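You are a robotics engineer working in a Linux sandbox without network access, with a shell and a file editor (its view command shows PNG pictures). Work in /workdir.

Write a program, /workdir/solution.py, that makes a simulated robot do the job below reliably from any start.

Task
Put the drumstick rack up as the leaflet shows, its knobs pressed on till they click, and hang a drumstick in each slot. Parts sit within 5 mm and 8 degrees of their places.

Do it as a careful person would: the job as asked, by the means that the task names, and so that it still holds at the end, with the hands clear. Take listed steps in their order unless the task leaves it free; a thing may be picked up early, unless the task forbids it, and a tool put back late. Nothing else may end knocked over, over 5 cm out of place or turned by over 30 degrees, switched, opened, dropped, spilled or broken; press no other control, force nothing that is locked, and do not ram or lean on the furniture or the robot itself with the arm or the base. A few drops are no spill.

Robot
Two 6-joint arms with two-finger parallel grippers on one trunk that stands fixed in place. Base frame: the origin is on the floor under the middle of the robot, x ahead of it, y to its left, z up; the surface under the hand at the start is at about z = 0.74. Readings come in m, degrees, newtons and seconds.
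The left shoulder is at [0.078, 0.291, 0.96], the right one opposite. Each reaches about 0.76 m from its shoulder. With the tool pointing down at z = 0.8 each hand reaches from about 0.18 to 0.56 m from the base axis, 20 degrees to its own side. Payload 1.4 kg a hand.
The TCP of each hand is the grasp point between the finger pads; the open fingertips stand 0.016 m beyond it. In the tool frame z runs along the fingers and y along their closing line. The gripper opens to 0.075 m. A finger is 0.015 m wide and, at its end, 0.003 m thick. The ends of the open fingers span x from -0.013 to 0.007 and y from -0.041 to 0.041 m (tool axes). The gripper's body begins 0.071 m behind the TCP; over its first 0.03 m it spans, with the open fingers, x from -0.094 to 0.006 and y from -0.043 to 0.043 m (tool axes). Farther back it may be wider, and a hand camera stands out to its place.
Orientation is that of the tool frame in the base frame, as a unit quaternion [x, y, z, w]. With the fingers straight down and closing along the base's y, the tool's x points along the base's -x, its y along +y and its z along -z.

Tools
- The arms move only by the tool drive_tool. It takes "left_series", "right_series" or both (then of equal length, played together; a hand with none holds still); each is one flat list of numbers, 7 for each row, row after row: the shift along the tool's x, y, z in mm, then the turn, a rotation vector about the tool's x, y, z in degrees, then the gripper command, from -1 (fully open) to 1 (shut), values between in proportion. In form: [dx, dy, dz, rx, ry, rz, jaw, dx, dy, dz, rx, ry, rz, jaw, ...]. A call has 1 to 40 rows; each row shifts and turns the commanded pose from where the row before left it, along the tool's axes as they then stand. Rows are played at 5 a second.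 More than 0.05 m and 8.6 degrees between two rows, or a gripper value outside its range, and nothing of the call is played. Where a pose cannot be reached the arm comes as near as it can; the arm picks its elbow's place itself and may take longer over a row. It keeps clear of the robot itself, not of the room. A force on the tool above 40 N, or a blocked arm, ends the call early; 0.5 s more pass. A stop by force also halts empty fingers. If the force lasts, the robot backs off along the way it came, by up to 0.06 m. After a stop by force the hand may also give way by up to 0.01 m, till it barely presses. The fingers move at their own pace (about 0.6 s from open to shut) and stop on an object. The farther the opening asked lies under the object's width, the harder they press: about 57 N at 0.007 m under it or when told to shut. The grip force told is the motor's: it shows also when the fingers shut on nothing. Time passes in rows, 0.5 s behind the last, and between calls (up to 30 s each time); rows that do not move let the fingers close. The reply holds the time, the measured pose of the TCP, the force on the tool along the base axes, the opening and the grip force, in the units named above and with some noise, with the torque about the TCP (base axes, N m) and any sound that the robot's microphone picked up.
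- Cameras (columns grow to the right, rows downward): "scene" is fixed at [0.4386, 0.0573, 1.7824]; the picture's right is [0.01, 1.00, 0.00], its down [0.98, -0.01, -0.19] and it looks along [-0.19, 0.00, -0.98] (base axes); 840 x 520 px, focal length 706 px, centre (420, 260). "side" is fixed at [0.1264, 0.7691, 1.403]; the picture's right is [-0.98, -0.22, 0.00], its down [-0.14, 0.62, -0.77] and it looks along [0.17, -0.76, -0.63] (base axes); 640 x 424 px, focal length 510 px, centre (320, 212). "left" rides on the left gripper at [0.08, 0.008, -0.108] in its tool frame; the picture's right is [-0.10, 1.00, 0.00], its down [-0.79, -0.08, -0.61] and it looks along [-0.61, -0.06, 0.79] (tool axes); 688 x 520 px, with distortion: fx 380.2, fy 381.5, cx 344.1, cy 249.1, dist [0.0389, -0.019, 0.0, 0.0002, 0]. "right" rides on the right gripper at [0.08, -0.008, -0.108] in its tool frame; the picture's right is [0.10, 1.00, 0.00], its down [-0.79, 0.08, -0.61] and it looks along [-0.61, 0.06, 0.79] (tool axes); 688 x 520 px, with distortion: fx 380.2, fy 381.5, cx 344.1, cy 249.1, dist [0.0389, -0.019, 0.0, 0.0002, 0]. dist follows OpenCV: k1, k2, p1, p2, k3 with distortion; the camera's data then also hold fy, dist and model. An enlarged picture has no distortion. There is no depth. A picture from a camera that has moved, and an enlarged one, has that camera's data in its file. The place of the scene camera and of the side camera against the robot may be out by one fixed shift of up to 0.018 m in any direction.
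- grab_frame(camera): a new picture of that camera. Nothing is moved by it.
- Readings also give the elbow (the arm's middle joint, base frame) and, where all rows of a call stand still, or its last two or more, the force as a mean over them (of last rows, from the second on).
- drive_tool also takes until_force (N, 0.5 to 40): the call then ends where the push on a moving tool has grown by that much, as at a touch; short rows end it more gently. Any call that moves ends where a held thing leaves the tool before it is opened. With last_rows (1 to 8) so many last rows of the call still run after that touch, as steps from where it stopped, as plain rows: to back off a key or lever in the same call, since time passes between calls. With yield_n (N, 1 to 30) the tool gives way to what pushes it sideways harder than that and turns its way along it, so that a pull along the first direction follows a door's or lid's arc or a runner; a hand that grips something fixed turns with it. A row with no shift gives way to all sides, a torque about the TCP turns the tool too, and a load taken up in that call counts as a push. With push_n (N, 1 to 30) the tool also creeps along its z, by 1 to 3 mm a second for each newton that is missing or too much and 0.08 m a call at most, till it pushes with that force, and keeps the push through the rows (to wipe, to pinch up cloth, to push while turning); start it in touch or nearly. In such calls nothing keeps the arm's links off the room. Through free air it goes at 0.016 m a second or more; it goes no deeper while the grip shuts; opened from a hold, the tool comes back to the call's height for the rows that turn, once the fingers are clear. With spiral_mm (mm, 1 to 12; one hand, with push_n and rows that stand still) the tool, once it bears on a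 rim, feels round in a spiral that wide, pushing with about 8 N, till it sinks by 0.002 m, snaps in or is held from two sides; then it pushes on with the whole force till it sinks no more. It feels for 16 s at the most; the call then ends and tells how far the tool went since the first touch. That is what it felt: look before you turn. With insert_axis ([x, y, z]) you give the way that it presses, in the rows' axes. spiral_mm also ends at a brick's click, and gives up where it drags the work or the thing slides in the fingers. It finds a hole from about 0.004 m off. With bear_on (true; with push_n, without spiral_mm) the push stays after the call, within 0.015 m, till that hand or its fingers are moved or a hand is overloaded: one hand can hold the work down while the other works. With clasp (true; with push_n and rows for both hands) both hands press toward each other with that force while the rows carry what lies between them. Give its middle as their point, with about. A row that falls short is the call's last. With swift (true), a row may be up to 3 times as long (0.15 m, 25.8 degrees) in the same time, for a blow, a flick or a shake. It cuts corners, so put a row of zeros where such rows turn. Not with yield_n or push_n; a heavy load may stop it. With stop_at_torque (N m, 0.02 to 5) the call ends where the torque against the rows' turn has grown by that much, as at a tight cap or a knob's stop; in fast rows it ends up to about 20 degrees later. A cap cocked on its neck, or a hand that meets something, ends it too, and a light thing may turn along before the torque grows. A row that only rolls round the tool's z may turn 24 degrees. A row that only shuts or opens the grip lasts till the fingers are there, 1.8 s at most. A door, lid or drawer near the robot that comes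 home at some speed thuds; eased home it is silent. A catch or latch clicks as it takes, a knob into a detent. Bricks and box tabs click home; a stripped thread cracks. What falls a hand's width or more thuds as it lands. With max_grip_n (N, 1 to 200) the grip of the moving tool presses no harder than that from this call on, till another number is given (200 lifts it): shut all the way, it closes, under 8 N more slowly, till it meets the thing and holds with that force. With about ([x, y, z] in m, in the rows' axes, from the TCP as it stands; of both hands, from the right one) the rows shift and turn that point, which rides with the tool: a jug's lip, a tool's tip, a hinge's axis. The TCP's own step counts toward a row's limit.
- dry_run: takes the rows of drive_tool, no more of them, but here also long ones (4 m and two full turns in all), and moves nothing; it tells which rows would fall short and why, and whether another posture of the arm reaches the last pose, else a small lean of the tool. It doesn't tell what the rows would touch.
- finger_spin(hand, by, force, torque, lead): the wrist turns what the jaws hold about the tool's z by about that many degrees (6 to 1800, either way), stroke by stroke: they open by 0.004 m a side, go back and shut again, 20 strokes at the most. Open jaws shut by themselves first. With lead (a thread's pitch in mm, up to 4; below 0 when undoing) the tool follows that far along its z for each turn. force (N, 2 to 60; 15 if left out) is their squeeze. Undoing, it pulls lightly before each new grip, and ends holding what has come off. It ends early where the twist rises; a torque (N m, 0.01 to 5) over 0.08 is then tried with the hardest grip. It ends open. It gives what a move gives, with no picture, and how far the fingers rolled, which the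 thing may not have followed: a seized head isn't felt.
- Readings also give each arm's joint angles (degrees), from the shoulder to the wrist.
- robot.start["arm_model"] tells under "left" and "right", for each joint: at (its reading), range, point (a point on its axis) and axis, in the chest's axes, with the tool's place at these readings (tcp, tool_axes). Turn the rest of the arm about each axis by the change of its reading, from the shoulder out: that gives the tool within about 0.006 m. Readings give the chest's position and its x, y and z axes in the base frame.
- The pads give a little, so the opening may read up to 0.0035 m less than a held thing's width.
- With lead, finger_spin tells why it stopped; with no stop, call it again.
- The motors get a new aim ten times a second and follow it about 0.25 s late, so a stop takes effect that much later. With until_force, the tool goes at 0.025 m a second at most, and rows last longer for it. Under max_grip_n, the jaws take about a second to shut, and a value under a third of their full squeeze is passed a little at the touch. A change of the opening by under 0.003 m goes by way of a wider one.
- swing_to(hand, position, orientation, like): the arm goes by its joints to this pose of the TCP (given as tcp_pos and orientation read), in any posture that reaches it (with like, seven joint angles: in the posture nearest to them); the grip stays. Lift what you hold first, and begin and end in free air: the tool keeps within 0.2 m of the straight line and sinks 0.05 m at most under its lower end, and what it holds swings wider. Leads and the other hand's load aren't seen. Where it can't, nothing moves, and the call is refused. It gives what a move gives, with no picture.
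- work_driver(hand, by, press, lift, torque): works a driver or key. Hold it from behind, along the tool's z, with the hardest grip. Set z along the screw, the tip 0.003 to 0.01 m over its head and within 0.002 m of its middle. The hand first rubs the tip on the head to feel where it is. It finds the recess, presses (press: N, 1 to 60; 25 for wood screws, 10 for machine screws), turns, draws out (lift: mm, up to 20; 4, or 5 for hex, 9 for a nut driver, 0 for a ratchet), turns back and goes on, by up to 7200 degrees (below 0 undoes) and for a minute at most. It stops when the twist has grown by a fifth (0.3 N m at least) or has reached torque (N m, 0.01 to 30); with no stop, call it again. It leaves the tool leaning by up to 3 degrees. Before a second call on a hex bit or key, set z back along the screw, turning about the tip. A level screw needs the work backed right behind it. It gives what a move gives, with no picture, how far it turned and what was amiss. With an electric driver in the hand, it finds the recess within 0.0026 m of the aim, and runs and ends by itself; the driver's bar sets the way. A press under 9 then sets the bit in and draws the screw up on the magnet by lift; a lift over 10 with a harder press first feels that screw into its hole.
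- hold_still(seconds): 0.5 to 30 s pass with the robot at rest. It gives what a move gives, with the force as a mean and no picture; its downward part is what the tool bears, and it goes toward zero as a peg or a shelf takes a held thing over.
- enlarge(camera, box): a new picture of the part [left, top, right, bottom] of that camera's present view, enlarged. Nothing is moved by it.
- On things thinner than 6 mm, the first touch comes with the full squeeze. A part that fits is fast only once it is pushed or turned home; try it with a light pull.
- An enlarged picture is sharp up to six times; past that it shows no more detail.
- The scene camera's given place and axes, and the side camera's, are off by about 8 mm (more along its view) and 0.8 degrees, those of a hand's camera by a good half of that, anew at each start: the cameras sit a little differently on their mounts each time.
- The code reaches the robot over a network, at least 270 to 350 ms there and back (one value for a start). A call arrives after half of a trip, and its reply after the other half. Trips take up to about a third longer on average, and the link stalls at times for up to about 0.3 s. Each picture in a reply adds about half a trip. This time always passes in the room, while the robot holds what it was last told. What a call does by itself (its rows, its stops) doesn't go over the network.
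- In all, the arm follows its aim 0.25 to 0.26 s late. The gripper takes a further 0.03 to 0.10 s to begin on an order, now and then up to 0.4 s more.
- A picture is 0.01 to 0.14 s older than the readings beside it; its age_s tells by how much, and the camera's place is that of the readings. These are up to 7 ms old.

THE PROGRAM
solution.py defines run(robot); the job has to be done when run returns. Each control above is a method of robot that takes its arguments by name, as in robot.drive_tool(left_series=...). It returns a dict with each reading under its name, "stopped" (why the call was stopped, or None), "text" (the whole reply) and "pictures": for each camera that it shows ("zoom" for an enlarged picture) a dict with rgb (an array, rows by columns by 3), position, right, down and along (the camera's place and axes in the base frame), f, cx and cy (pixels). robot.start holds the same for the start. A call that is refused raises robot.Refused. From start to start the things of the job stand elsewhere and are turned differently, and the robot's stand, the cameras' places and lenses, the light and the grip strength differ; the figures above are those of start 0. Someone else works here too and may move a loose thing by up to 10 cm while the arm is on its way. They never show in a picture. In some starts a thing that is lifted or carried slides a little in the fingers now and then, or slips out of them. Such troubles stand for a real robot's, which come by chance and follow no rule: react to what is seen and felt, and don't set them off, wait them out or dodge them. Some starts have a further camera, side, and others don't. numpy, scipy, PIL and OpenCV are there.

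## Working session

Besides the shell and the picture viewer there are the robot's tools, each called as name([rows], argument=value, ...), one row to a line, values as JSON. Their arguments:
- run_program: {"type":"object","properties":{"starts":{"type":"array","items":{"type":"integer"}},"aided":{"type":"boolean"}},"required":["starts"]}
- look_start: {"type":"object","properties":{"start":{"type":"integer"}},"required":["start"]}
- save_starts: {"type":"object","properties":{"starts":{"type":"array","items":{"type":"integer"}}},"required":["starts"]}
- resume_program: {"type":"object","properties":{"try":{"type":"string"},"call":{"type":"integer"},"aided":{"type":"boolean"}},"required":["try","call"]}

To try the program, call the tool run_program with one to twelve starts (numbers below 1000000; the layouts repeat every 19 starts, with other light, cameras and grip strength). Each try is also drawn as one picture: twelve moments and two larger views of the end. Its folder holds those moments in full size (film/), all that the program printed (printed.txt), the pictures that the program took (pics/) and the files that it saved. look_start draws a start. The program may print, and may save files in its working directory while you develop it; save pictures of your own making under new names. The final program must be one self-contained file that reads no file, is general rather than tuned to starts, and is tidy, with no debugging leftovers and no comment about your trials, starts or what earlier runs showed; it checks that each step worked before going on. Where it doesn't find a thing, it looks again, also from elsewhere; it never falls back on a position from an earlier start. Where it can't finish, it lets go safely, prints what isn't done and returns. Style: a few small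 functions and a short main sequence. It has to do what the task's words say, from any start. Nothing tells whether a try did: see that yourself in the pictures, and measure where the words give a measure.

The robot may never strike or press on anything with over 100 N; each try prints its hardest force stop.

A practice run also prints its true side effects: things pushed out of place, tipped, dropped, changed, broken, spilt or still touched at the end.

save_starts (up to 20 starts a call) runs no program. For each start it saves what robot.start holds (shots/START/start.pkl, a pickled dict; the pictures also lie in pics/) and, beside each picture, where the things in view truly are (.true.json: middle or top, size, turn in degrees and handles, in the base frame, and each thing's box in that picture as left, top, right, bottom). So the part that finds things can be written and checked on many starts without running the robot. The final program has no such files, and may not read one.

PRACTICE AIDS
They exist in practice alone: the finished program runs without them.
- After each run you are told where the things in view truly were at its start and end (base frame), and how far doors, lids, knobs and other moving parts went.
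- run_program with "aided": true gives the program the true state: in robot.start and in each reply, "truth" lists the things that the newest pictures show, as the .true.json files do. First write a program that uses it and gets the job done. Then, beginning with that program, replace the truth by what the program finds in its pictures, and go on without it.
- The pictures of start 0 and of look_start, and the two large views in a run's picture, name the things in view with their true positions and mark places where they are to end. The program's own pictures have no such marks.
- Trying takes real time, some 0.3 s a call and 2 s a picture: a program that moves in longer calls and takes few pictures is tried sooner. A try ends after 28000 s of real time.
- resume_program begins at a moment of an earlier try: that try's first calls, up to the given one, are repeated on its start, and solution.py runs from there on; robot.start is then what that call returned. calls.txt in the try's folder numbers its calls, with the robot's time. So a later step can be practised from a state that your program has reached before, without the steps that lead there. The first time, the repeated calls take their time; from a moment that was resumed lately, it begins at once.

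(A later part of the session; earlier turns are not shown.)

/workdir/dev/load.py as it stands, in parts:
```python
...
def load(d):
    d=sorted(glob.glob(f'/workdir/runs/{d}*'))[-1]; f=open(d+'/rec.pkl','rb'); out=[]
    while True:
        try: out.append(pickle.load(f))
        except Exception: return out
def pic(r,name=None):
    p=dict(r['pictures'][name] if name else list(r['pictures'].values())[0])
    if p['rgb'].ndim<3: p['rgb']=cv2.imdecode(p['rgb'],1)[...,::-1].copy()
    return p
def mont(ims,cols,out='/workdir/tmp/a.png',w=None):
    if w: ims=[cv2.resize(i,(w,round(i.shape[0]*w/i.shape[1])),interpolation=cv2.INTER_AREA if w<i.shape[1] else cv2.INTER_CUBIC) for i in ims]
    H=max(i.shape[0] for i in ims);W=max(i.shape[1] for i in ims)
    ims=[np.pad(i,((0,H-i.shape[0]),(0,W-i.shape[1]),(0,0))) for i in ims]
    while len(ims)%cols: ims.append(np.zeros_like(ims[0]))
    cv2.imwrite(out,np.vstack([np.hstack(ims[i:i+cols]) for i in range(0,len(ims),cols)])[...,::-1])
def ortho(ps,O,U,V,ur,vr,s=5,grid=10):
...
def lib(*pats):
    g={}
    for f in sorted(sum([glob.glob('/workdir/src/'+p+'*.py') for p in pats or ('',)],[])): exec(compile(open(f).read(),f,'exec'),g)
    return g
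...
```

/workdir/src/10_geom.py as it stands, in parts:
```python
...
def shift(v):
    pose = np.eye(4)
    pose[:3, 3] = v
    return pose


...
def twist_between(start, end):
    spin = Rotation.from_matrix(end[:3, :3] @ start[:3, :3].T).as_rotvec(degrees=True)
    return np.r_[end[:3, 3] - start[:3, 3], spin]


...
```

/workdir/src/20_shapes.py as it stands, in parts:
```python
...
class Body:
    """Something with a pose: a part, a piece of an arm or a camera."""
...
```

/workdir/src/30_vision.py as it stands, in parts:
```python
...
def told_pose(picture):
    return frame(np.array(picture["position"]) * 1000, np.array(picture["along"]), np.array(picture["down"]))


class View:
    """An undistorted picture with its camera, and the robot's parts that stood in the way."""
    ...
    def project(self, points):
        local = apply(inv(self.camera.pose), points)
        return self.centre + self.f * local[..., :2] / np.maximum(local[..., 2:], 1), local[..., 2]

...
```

View /workdir/tmp/a.png

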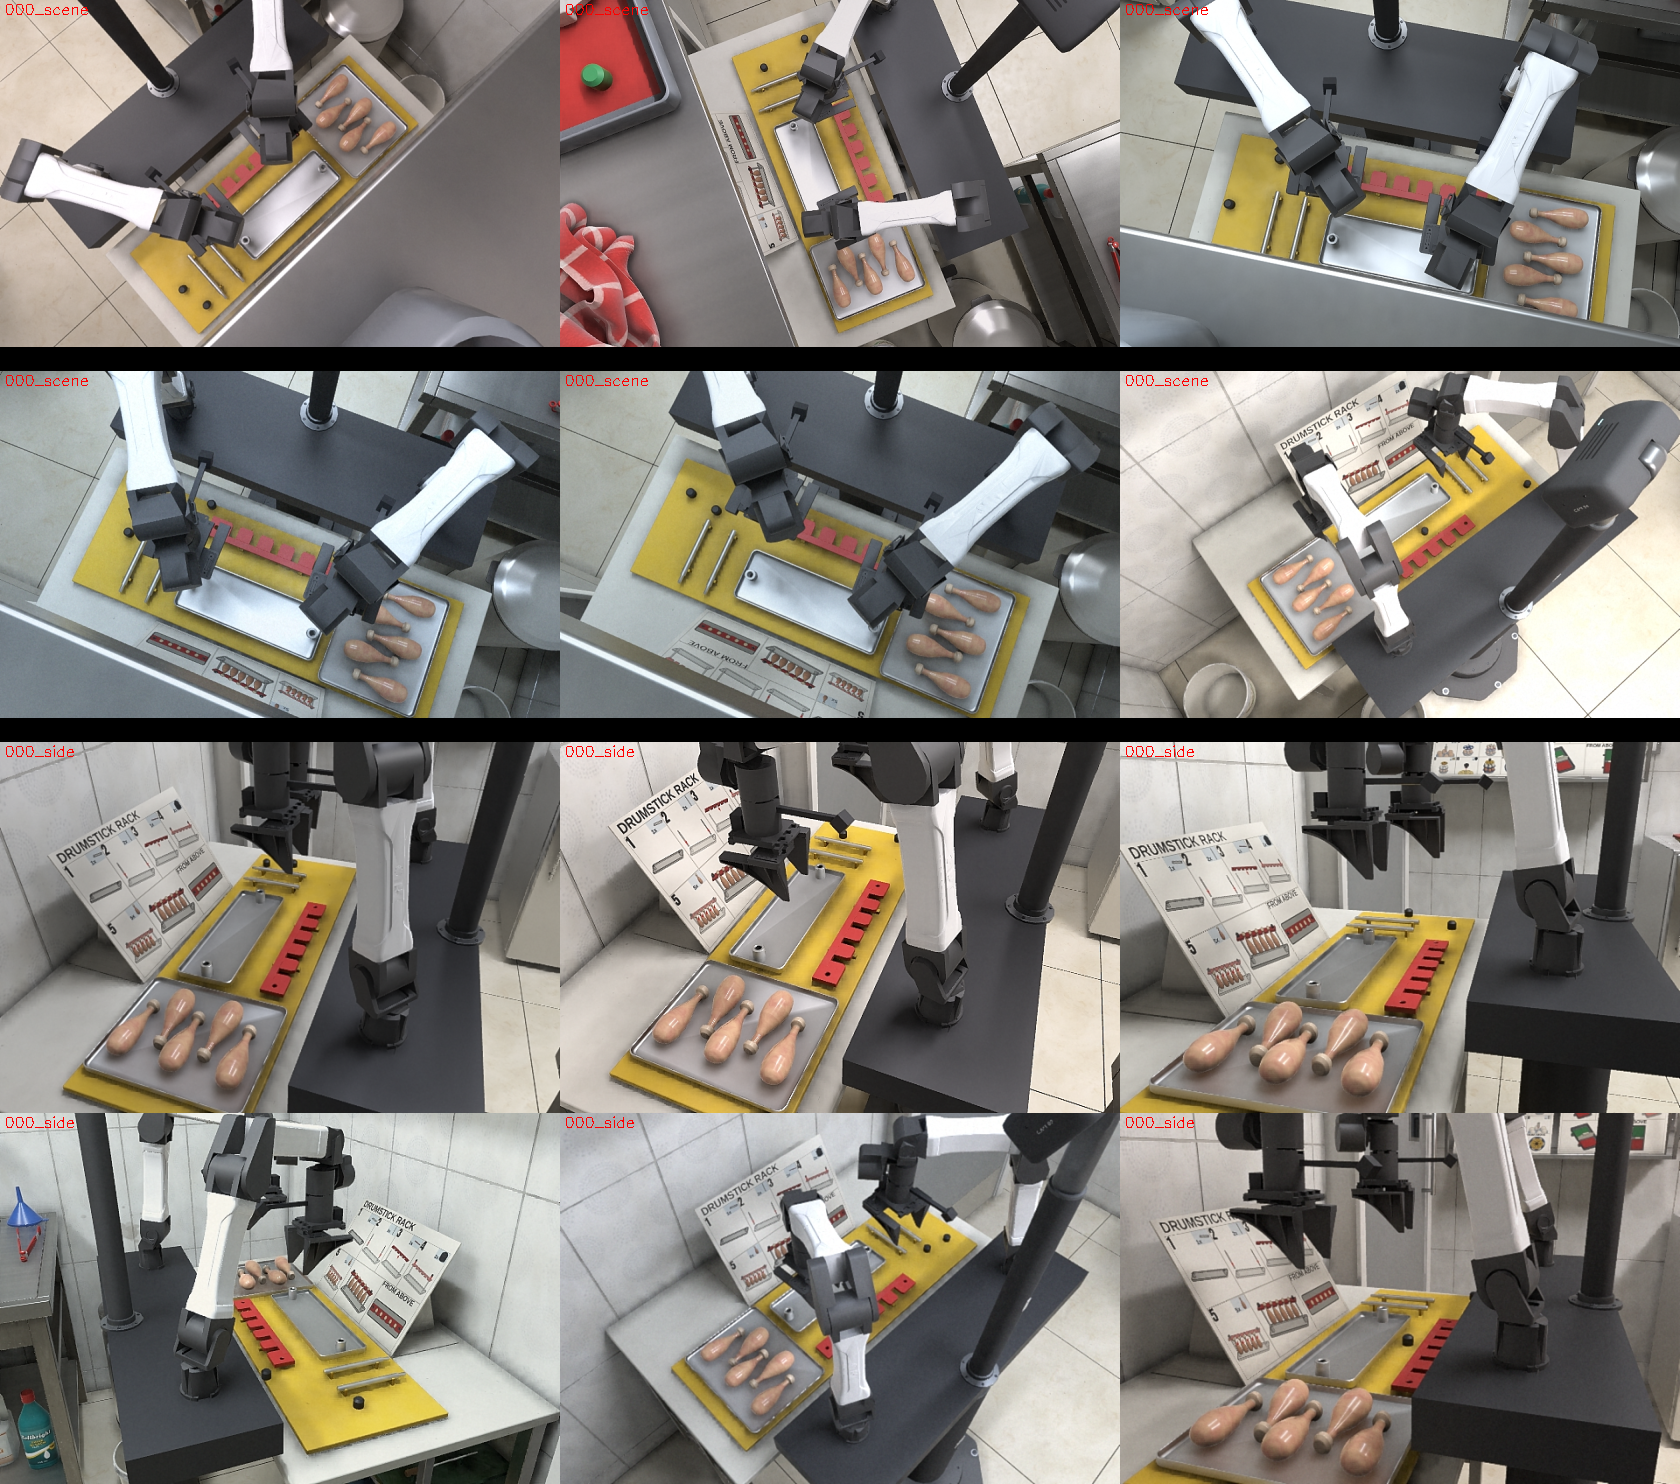

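```bash
cd /workdir; cat > tmp/t.py <<'E'
import sys;sys.path.insert(0,'dev')
from load import *
G=lib('1','2','3');globals().update(G)
from scipy.optimize import least_squares
def rd(r,h):
    T=shift(np.array(r[h+'_tcp_pos'])*1000);T[:3,:3]=Rotation.from_quat(r[h+'_orientation']).as_matrix();return T
O=[(16,'side',347,278,1,0),(16,'side',382,128,-1,0),(16,'side',347,323,1,1),(17,'side',283,308,-1,0),(17,'side',281,345,-1,1),(17,'side',216,138,1,0),(15,'side',283,321,1,0),(8,'side',293,314,1,0),(8,'side',296,361,1,1),(16,'scene',54,82,-1,0),(16,'scene',477,158,1,0),(18,'scene',108,41,-1,0),(18,'scene',488,176,1,0),(0,'scene',42,135.3,-1,0),(0,'scene',455,132,1,0)]
V=[]
for i,c,u,v,s,b in O:
    p=pickle.load(open(f'shots/{i}/start.pkl','rb'))['pictures'][c];V.append(View(p,Body('camera',told_pose(p))))
r=least_squares(lambda t:np.concatenate([w.project([t[0],t[1]*o[4],t[2]-t[3]*o[5]])[0]-np.array(o[2:4])*w.size[0]/560 for w,o in zip(V,O)]),[170,410,880,60]);print(r.x,r.fun)
R=load('005_start5');s=R[0][3];M={h:inv(rd(s,h))@told_pose(s['pictures'][h]) for h in SIDE}
last=s;c=0
for k,n,a,r in R[1:]:
    if r is None: continue
    if k=='grab_frame' and a['camera'] in SIDE:
        h=a['camera'];c+=1
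        if c<8: print(lk,twist_between(rd(last,h),told_pose(pic(r))@inv(M[h])))
    elif 'left_tcp_pos' in r: last=r;lk=k
R=load('006_start3')
for (k,n,a,r),(k2,n2,a2,r2) in zip(R,R[1:]):
    if k2=='hold_still' and r and 'right_tcp_pos' in r: print(k,a2,twist_between(rd(r,a['hand']),rd(r2,a['hand'])))
print([(r['text'],r.keys()) for k,n,a,r in R if k=='drive_tool'][0])
E
python tmp/t.py; ls runs/004_start0; head -c 5000 runs/004_start0/printed.txt
```

```text
[156.63 441.01 833.2   65.4 ] [  9.09  -7.23   6.22   4.15   6.37   0.47   2.07   9.82   4.15   3.36 -41.36  -6.39   6.38  14.15  -3.84 -10.69  -7.64  -2.13 -17.36   9.44 -42.13   5.08  -3.29   6.41
 -11.86  24.15  -3.83  -8.07   8.73 -11.67]
hold_still [-0.3  -0.19  0.07 -0.09 -0.05 -0.02]
hold_still [-0.55 -0.18 -0.01 -0.12 -0.06  0.04]
hold_still [-0.15 -0.25  0.1  -0.06 -0.1  -0.06]
hold_still [-0.52 -0.43 -0.08  0.03  0.01  0.05]
hold_still [-0.96 -0.63 -0.16  0.02 -0.1   0.01]
hold_still [-0.65 -0.69 -0.25  0.03  0.01 -0.01]
hold_still [-0.74 -0.5  -0.12  0.04 -0.02  0.03]
swing_to {'seconds': 0.5} [-0.1   0.2   0.   -0.   -0.   -0.11]
swing_to {'seconds': 0.5} [-0.6   0.5  -0.6   0.02  0.11  0.11]
swing_to {'seconds': 0.5} [0. 0. 0. 0. 0. 0.]
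swing_to {'seconds': 0.5} [ 0.    0.2   0.   -0.1  -0.06  0.1 ]
swing_to {'seconds': 0.5} [0. 0. 0. 0. 0. 0.]
swing_to {'seconds': 0.5} [-0.1  -0.8  -1.2  -0.1   0.   -0.13]
swing_to {'seconds': 0.5} [-1.    0.    0.4  -0.23  0.11  0.23]
("time_s: 27.5\nleft_tcp_pos: [0.3413, 0.1971, 0.9699]\nleft_orientation: [0.003, 1.0, -0.003, 0.0]\nleft_wrist_force: [0.4, 0.3, 0.7]\nleft_mean force: [0.46, -0.42, 0.12]\nleft_moment: [0.02, 0.02, 0.01]\nleft_opening: 0.075\nleft_grip_force: 0.1\nleft_joint angles: [17.4, 15.1, 0.0, 89.7, 75.1, 89.7, 17.2]\nleft_elbow: [0.145, 0.2729, 1.2148]\nright_tcp_pos: [0.3199, -0.2994, 0.9993]\nright_orientation: [0.206, 0.978, 0.001, -0.003]\nright_wrist_force: [3.0, -0.4, 0.9]\nright_mean force: [2.8, -0.43, 0.97]\nright_moment: [0.05, 0.01, 0.03]\nright_opening: 0.075\nright_grip_force: 0.1\nright_joint angles: [-3.4, 6.5, 0.0, 93.3, 80.4, 89.8, 20.5]\nright_elbow: [0.1101, -0.303, 1.2219]\nright joints allow a turn about the tool's z of: [100.0, -150.0]\nchest position: [0.0, -0.0002, 0.9599]\nchest axes: [[1.0, 0.0, 0.0], [0.0, 1.0, 0.0], [0.0, 0.0, 1.0]]", dict_keys(['stopped', 'text', 'time_s', 'left_tcp_pos', 'left_orientation', 'left_wrist_force', 'left_mean force', 'left_moment', 'left_opening', 'left_grip_force', 'left_joint angles', 'left_elbow', 'right_tcp_pos', 'right_orientation', 'right_wrist_force', 'right_mean force', 'right_moment', 'right_opening', 'right_grip_force', 'right_joint angles', 'right_elbow', "right joints allow a turn about the tool's z of", 'chest position', 'chest axes', 'truth', 'pictures']))
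calls.txt
film
film.png
pics
printed.txt
solution.py
/workdir/runs/004_start0
time_s: 4.0
left_tcp_pos: [0.25, 0.5211, 1.0202]
left_orientation: [-0.001, 1.0, 0.004, 0.001]
left_wrist_force: [-3.6, -1.5, -2.8]
left_mean force: [-2.86, -2.21, -2.16]
left_moment: [0.04, -0.05, 0.02]
left_opening: 0.075
left_grip_force: 0.0
left_joint angles: [-43.3, 11.3, 0.0, 83.0, 85.4, 90.2, -43.2]
left_elbow: [0.1121, 0.349, 1.2189]
right_tcp_pos: [0.3803, -0.2008, 0.9009]
right_orientation: [0.003, 1.0, -0.003, 0.002]
right_wrist_force: [-1.3, -0.7, 0.3]
right_mean force: [-0.2, -0.06, 1.31]
right_moment: [-0.06, 0.05, -0.02]
right_opening: 0.075
right_grip_force: 0.0
right_joint angles: [15.4, 24.9, 0.0, 92.1, 62.8, 90.4, 15.6]
right_elbow: [0.1869, -0.265, 1.199]
right joints allow a turn about the tool's z of: [100.0, -140.0]
chest position: [-0.0001, -0.0, 0.9601]
chest axes: [[1.0, 0.0, 0.0], [0.0, 1.0, 0.0], [0.0, 0.0, 1.0]] []
1 [0, 0, 0, 0, 0, 0, -1] t 4.0 real 0.8 pos [ 380.3 -200.8  900.9] err [ 0.3 -0.8  0.9] [-0.34 -0.23 -0.34] [-1.3, -0.7, 0.3] None
1 [0, 0, 0, 0, 0, 0, -1] t 5.0 real 0.8 pos [ 380.2 -200.8  900.8] err [ 0.2 -0.8  0.8] [-0.34 -0.23 -0.34] [-1.0, 0.0, 1.3] None
3 [0, 0, 0, 0, 0, 0, -1] t 6.4 real 1.2 pos [ 380.2 -200.8  900.7] err [ 0.2 -0.8  0.7] [-0.34 -0.23 -0.34] [0.2, 0.0, 0.4] None
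1 [1.0, 0, 0, 0, 0, 0, -1] t 7.4 real 0.9 pos [ 379.2 -200.9  900.4] err [ 0.2 -0.9  0.4] [-0.46 -0.11 -0.34] [1.3, 0.6, 0.7] None
1 [1.0, 0, 0, 0, 0, 0, -1] t 8.4 real 0.9 pos [ 378.1 -201.2  900. ] err [ 0.1 -1.2  0. ] [-0.34  0.11 -0.23] [3.5, -0.2, 0.6] None
1 [1.0, 0, 0, 0, 0, 0, -1] t 9.4 real 0.9 pos [ 376.9 -201.5  899.2] err [-0.1 -1.5 -0.8] [-0.34  0.23 -0.23] [3.2, 0.9, 1.0] None
1 [1.0, 0, 0, 0, 0, 0, -1] t 10.4 real 1.0 pos [ 376.5 -201.7  899.6] err [ 0.5 -1.7 -0.4] [-0.34  0.23 -0.23] [4.5, 0.1, 0.2] None
1 [1.0, 0, 0, 0, 0, 0, -1] t 11.4 real 1.0 pos [ 375.  -201.7  899.7] err [ 0.  -1.7 -0.3] [-0.34  0.11 -0.23] [4.6, 1.2, 0.2] None
1 [-1.0, 0, 0, 0, 0, 0, -1] t 12.4 real 0.8 pos [ 374.8 -202.1  899.4] err [-1.2 -2.1 -0.6] [-0.34  0.23 -0.23] [0.8, -0.4, -0.9] None
1 [-1.0, 0, 0, 0, 0, 0, -1] t 13.4 real 0.8 pos [ 376.3 -201.4  900.5] err [-0.7 -1.4  0.5] [-0.34 -0.11 -0.23] [-2.4, -1.2, 0.4] None
1 [-1.0, 0, 0, 0, 0, 0, -1] t 14.4 real 0.9 pos [ 377.5 -201.4  900.7] err [-0.5 -1.4  0.7] [-0.23 -0.23 -0.23] [-3.1, -0.4, -0.5] None
1 [-1.0, 0, 0, 0, 0, 0, -1] t 15.4 real 1.0 pos [ 378.2 -201.4  900.2] err [-0.8 -1.4  0.2] [-0.23 -0.23 -0.34] [-3.8, -0.6, -0.6] None
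1 [-1.0, 0, 0, 0, 0, 0, -1] t 16.4 real 0.8 pos [ 380.  -201.1  900.6] err [ 0.  -1.1  0.6] [-0.23 -0.34 -0.34] [-3.9, -0.3, -0.8] None
1 [0, 1.0, 0, 0, 0, 0, -1] t 17.4 real 1.1 pos [ 381.  -199.9  900.5] err [ 1.  -0.9  0.5] [-0.34 -0.34 -0.23] [-2.3, -1.5, -0.4] None
1 [0, 1.0, 0, 0, 0, 0, -1] t 18.4 real 0.8 pos [ 381.3 -199.   900.6] err [ 1.3 -1.   0.6] [-0.23 -0.34 -0.11] [-3.6, -2.5, 0.3] None
1 [0, 1.0, 0, 0, 0, 0, -1] t 19.4 real 0.7 pos [ 380.8 -197.9  900.3] err [ 0.8 -0.9  0.3] [-0.34 -0.34  0.11] [-3.9, -1.1, -1.0] None
1 [0, 1.0, 0, 0, 0, 0, -1] t 20.4 real 0.8 pos [ 380.7 -197.1  900.3] err [ 0.7 -1.1  0.3] [-0.34 -0.46  0.23] [-2.8, -0.8, -0.3] None
1 [0, 1.0, 0, 0, 0, 0, -1] t 21.4 real 0.9 pos [ 380.8 -196.4  899.9] err [ 0.8 -1.4 -0.1] [-0.34 -0.34  0.34] [-1.6, -0.2, 0.3] None
1 [0, -1.0, 0, 0, 0, 0, -1] t 22.4 real 0.9 pos [ 380.7 -196.5  900. ] err [ 0.7 -0.5  0. ] [-0.34 -0.34  0.34] [-0.8, -0.1, 0.5] None
1 [0, -1.0, 0, 0, 0, 0, -1] t 23.4 real 1.2 pos [ 381.  -197.2  899.9] err [ 1.  -0.2 -0.1] [-0.34 -0.34  0.23] [0.7, -0.1, 0.9] None
1 [0, -1.0, 0, 0, 0, 0, -1] t 24.4 real 0.9 pos [ 381.2 -197.8  899.8] err [ 1.2  0.2 -0.2] [-0.34 -0.34  0.11] [2.2, 1.4, 0.7] None
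1 [0, -1.0, 0, 0, 0, 0, -1] t 25.4 real 0.9 pos [ 380.9 -199.   899.4] err [ 0.9  0.  -0.6] [-0.23 -0.23 -0.11] [1.9, 1.0, -0.1] None
1 [0, -1.0, 0, 0, 0, 0, -1] t 26.4 real 0.8 pos [ 381.  -200.6  899.7] err [ 1.  -0.6 -0.3] [-0.23 -0.23 -0.23] [-1.1, -0.1, -1.1] None
1 [0, 0, 1.0, 0, 0, 0, -1] t 27.4 real 0.9 pos [ 380.5 -200.8  899.1] err [ 0.5 -0.8  0.1] [-0.23 -0.11 -0.23] [4.4, 1.1, 0.6] None
1 [0, 0, 1.0, 0, 0, 0, -1] t 28.4 real 0.8 pos [ 380.3 -200.6  898.9] err [ 0.3 -0.6  0.9] [-0.34  0.   -0.23] [1.3, 0.2, 0.3] None
1 [0, 0, 1.0, 0, 0, 0, -1] t 29.4 real 1.0 pos [ 380.1 -200.8  897.8] err [ 0.1 -0.8  0.8] [-0.34  0.   -0.23] [0.1, 0.2, 0.6] None
1 [0, 0, 1.0, 0, 0, 0, -1] t 30.4 real 0.9 pos [ 379.6 -201.   897.2] err [-0.4 -1.   1.2] [-0.46  0.   -0.23] [1.6, 1.0, 0.8] None
1 [0, 0, 1.0, 0, 0, 0, -1] t 31.4 real 1.0 pos [ 379.7 -200.7  896.2] err [-0.3 -0.7  1.2] [-0.46  0.   -0.23] [-0.4, 0.8, 1.0] None
1 [0, 0, -1.0, 0, 0, 0, -1] t 32.4 real 0.8 pos [ 379.9 -201.6  896.4] err [-0.1 -1.6  0.4] [-0.46  0.   -0.23] [-2.4, 0.2, -0.4] None
1 [0, 0, -1.0, 0, 0, 0, -1] t 33.4 real 0.9 pos [ 379.7 -201.4  896.7] err [-0.3 -1.4 -0.3] [-0.46  0.   -0.23] [0.8, 0.8, -0.4] None
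1 [0, 0, -1.0, 0, 0, 0, -1] t 34.4 real 1.0 pos [ 379.8 -201.   897. ] err [-0.2 -1.  -1. ] [-0.34  0.   -0.23] [0.4, 
```

```bash
cd /workdir; cat > tmp/t.py <<'E'
import sys;sys.path.insert(0,'dev')
from load import *
G=lib('1','2','3');globals().update(G)
S=[pickle.load(open(f'shots/{i}/start.pkl','rb')) for i in range(19)]
print(np.array([s['chest position']+s['chest axes'][0] for s in S]).round(3).T*1000, ['side' in s['pictures'] for s in S])
ims=[]
for i,c in [(16,'side'),(17,'side'),(8,'side'),(15,'side'),(0,'side'),(3,'side'),(0,'scene'),(16,'scene'),(8,'scene')]:
    p=S[i]['pictures'][c];v=View(p,Body('camera',told_pose(p)));im=p['rgb'].copy()
    C=np.array(list(itertools.product((-100,165),(-425,425),(830,890))),float);px=v.project(C)[0]
    for a in range(8):
        for b in range(a):
            if (C[a]!=C[b]).sum()==1: cv2.line(im,tuple(np.int32(px[a])),tuple(np.int32(px[b])),(0,255,0))
    ims.append(im)
mont(ims,3,w=500)
E
python tmp/t.py
```

```text
[[  -0.   -0.    0.    0.   -0.   -0.   -0.   -0.   -0.    0.   -0.   -0.    0.    0.    0.   -0.    0.   -0.    0.]
 [  -0.   -0.   -0.   -0.   -0.    0.    0.   -0.   -0.    0.    0.   -0.    0.   -0.   -0.   -0.   -0.    0.    0.]
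 [ 960.  960.  960.  960.  960.  960.  960.  960.  960.  960.  960.  960.  960.  960.  960.  960.  960.  960.  960.]
 [1000. 1000. 1000. 1000. 1000. 1000. 1000. 1000. 1000. 1000. 1000. 1000. 1000. 1000. 1000. 1000. 1000. 1000. 1000.]
 [   0.    0.    0.    0.    0.    0.    0.    0.    0.    0.    0.    0.    0.    0.    0.    0.    0.    0.    0.]
 [   0.    0.    0.    0.    0.    0.    0.    0.    0.    0.    0.    0.    0.    0.    0.    0.    0.    0.    0.]] [True, True, True, True, True, True, True, True, True, True, True, True, True, True, True, True, True, True, True]
```

View /workdir/tmp/a.png

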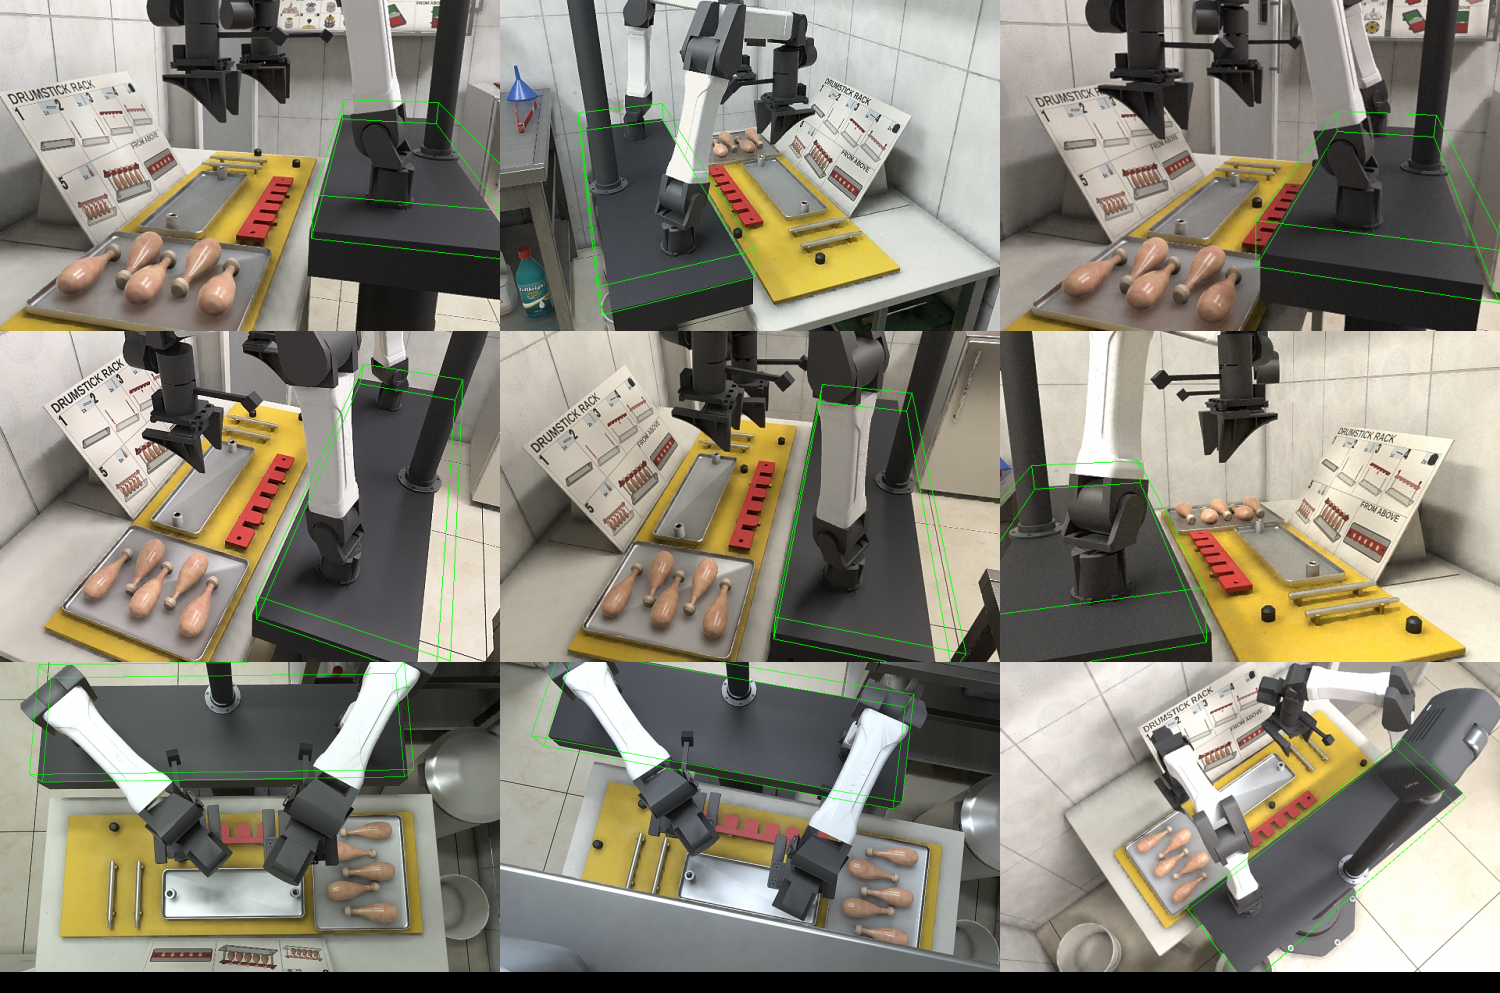

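```bash
cd /workdir; cat > tmp/t.py <<'E'
import sys;sys.path.insert(0,'dev')
from load import *
R=load('006_start3');Z=[(a['camera'],pic(r)) for k,n,a,r in R if k=='enlarge']
sc=[p for c,p in Z if c=='scene'];sd=[p for c,p in Z if c=='side']
mont([ortho([sc[1]],[.34,-.276,.77],[1,0,0],[0,-1,0],(-10,170),(-20,20),5),ortho([sd[1]],[.34,-.276,.77],[1,0,0],[0,0,-1],(-10,170),(-35,35),5)],1)
E
python tmp/t.py
```

```text
(no output)
```

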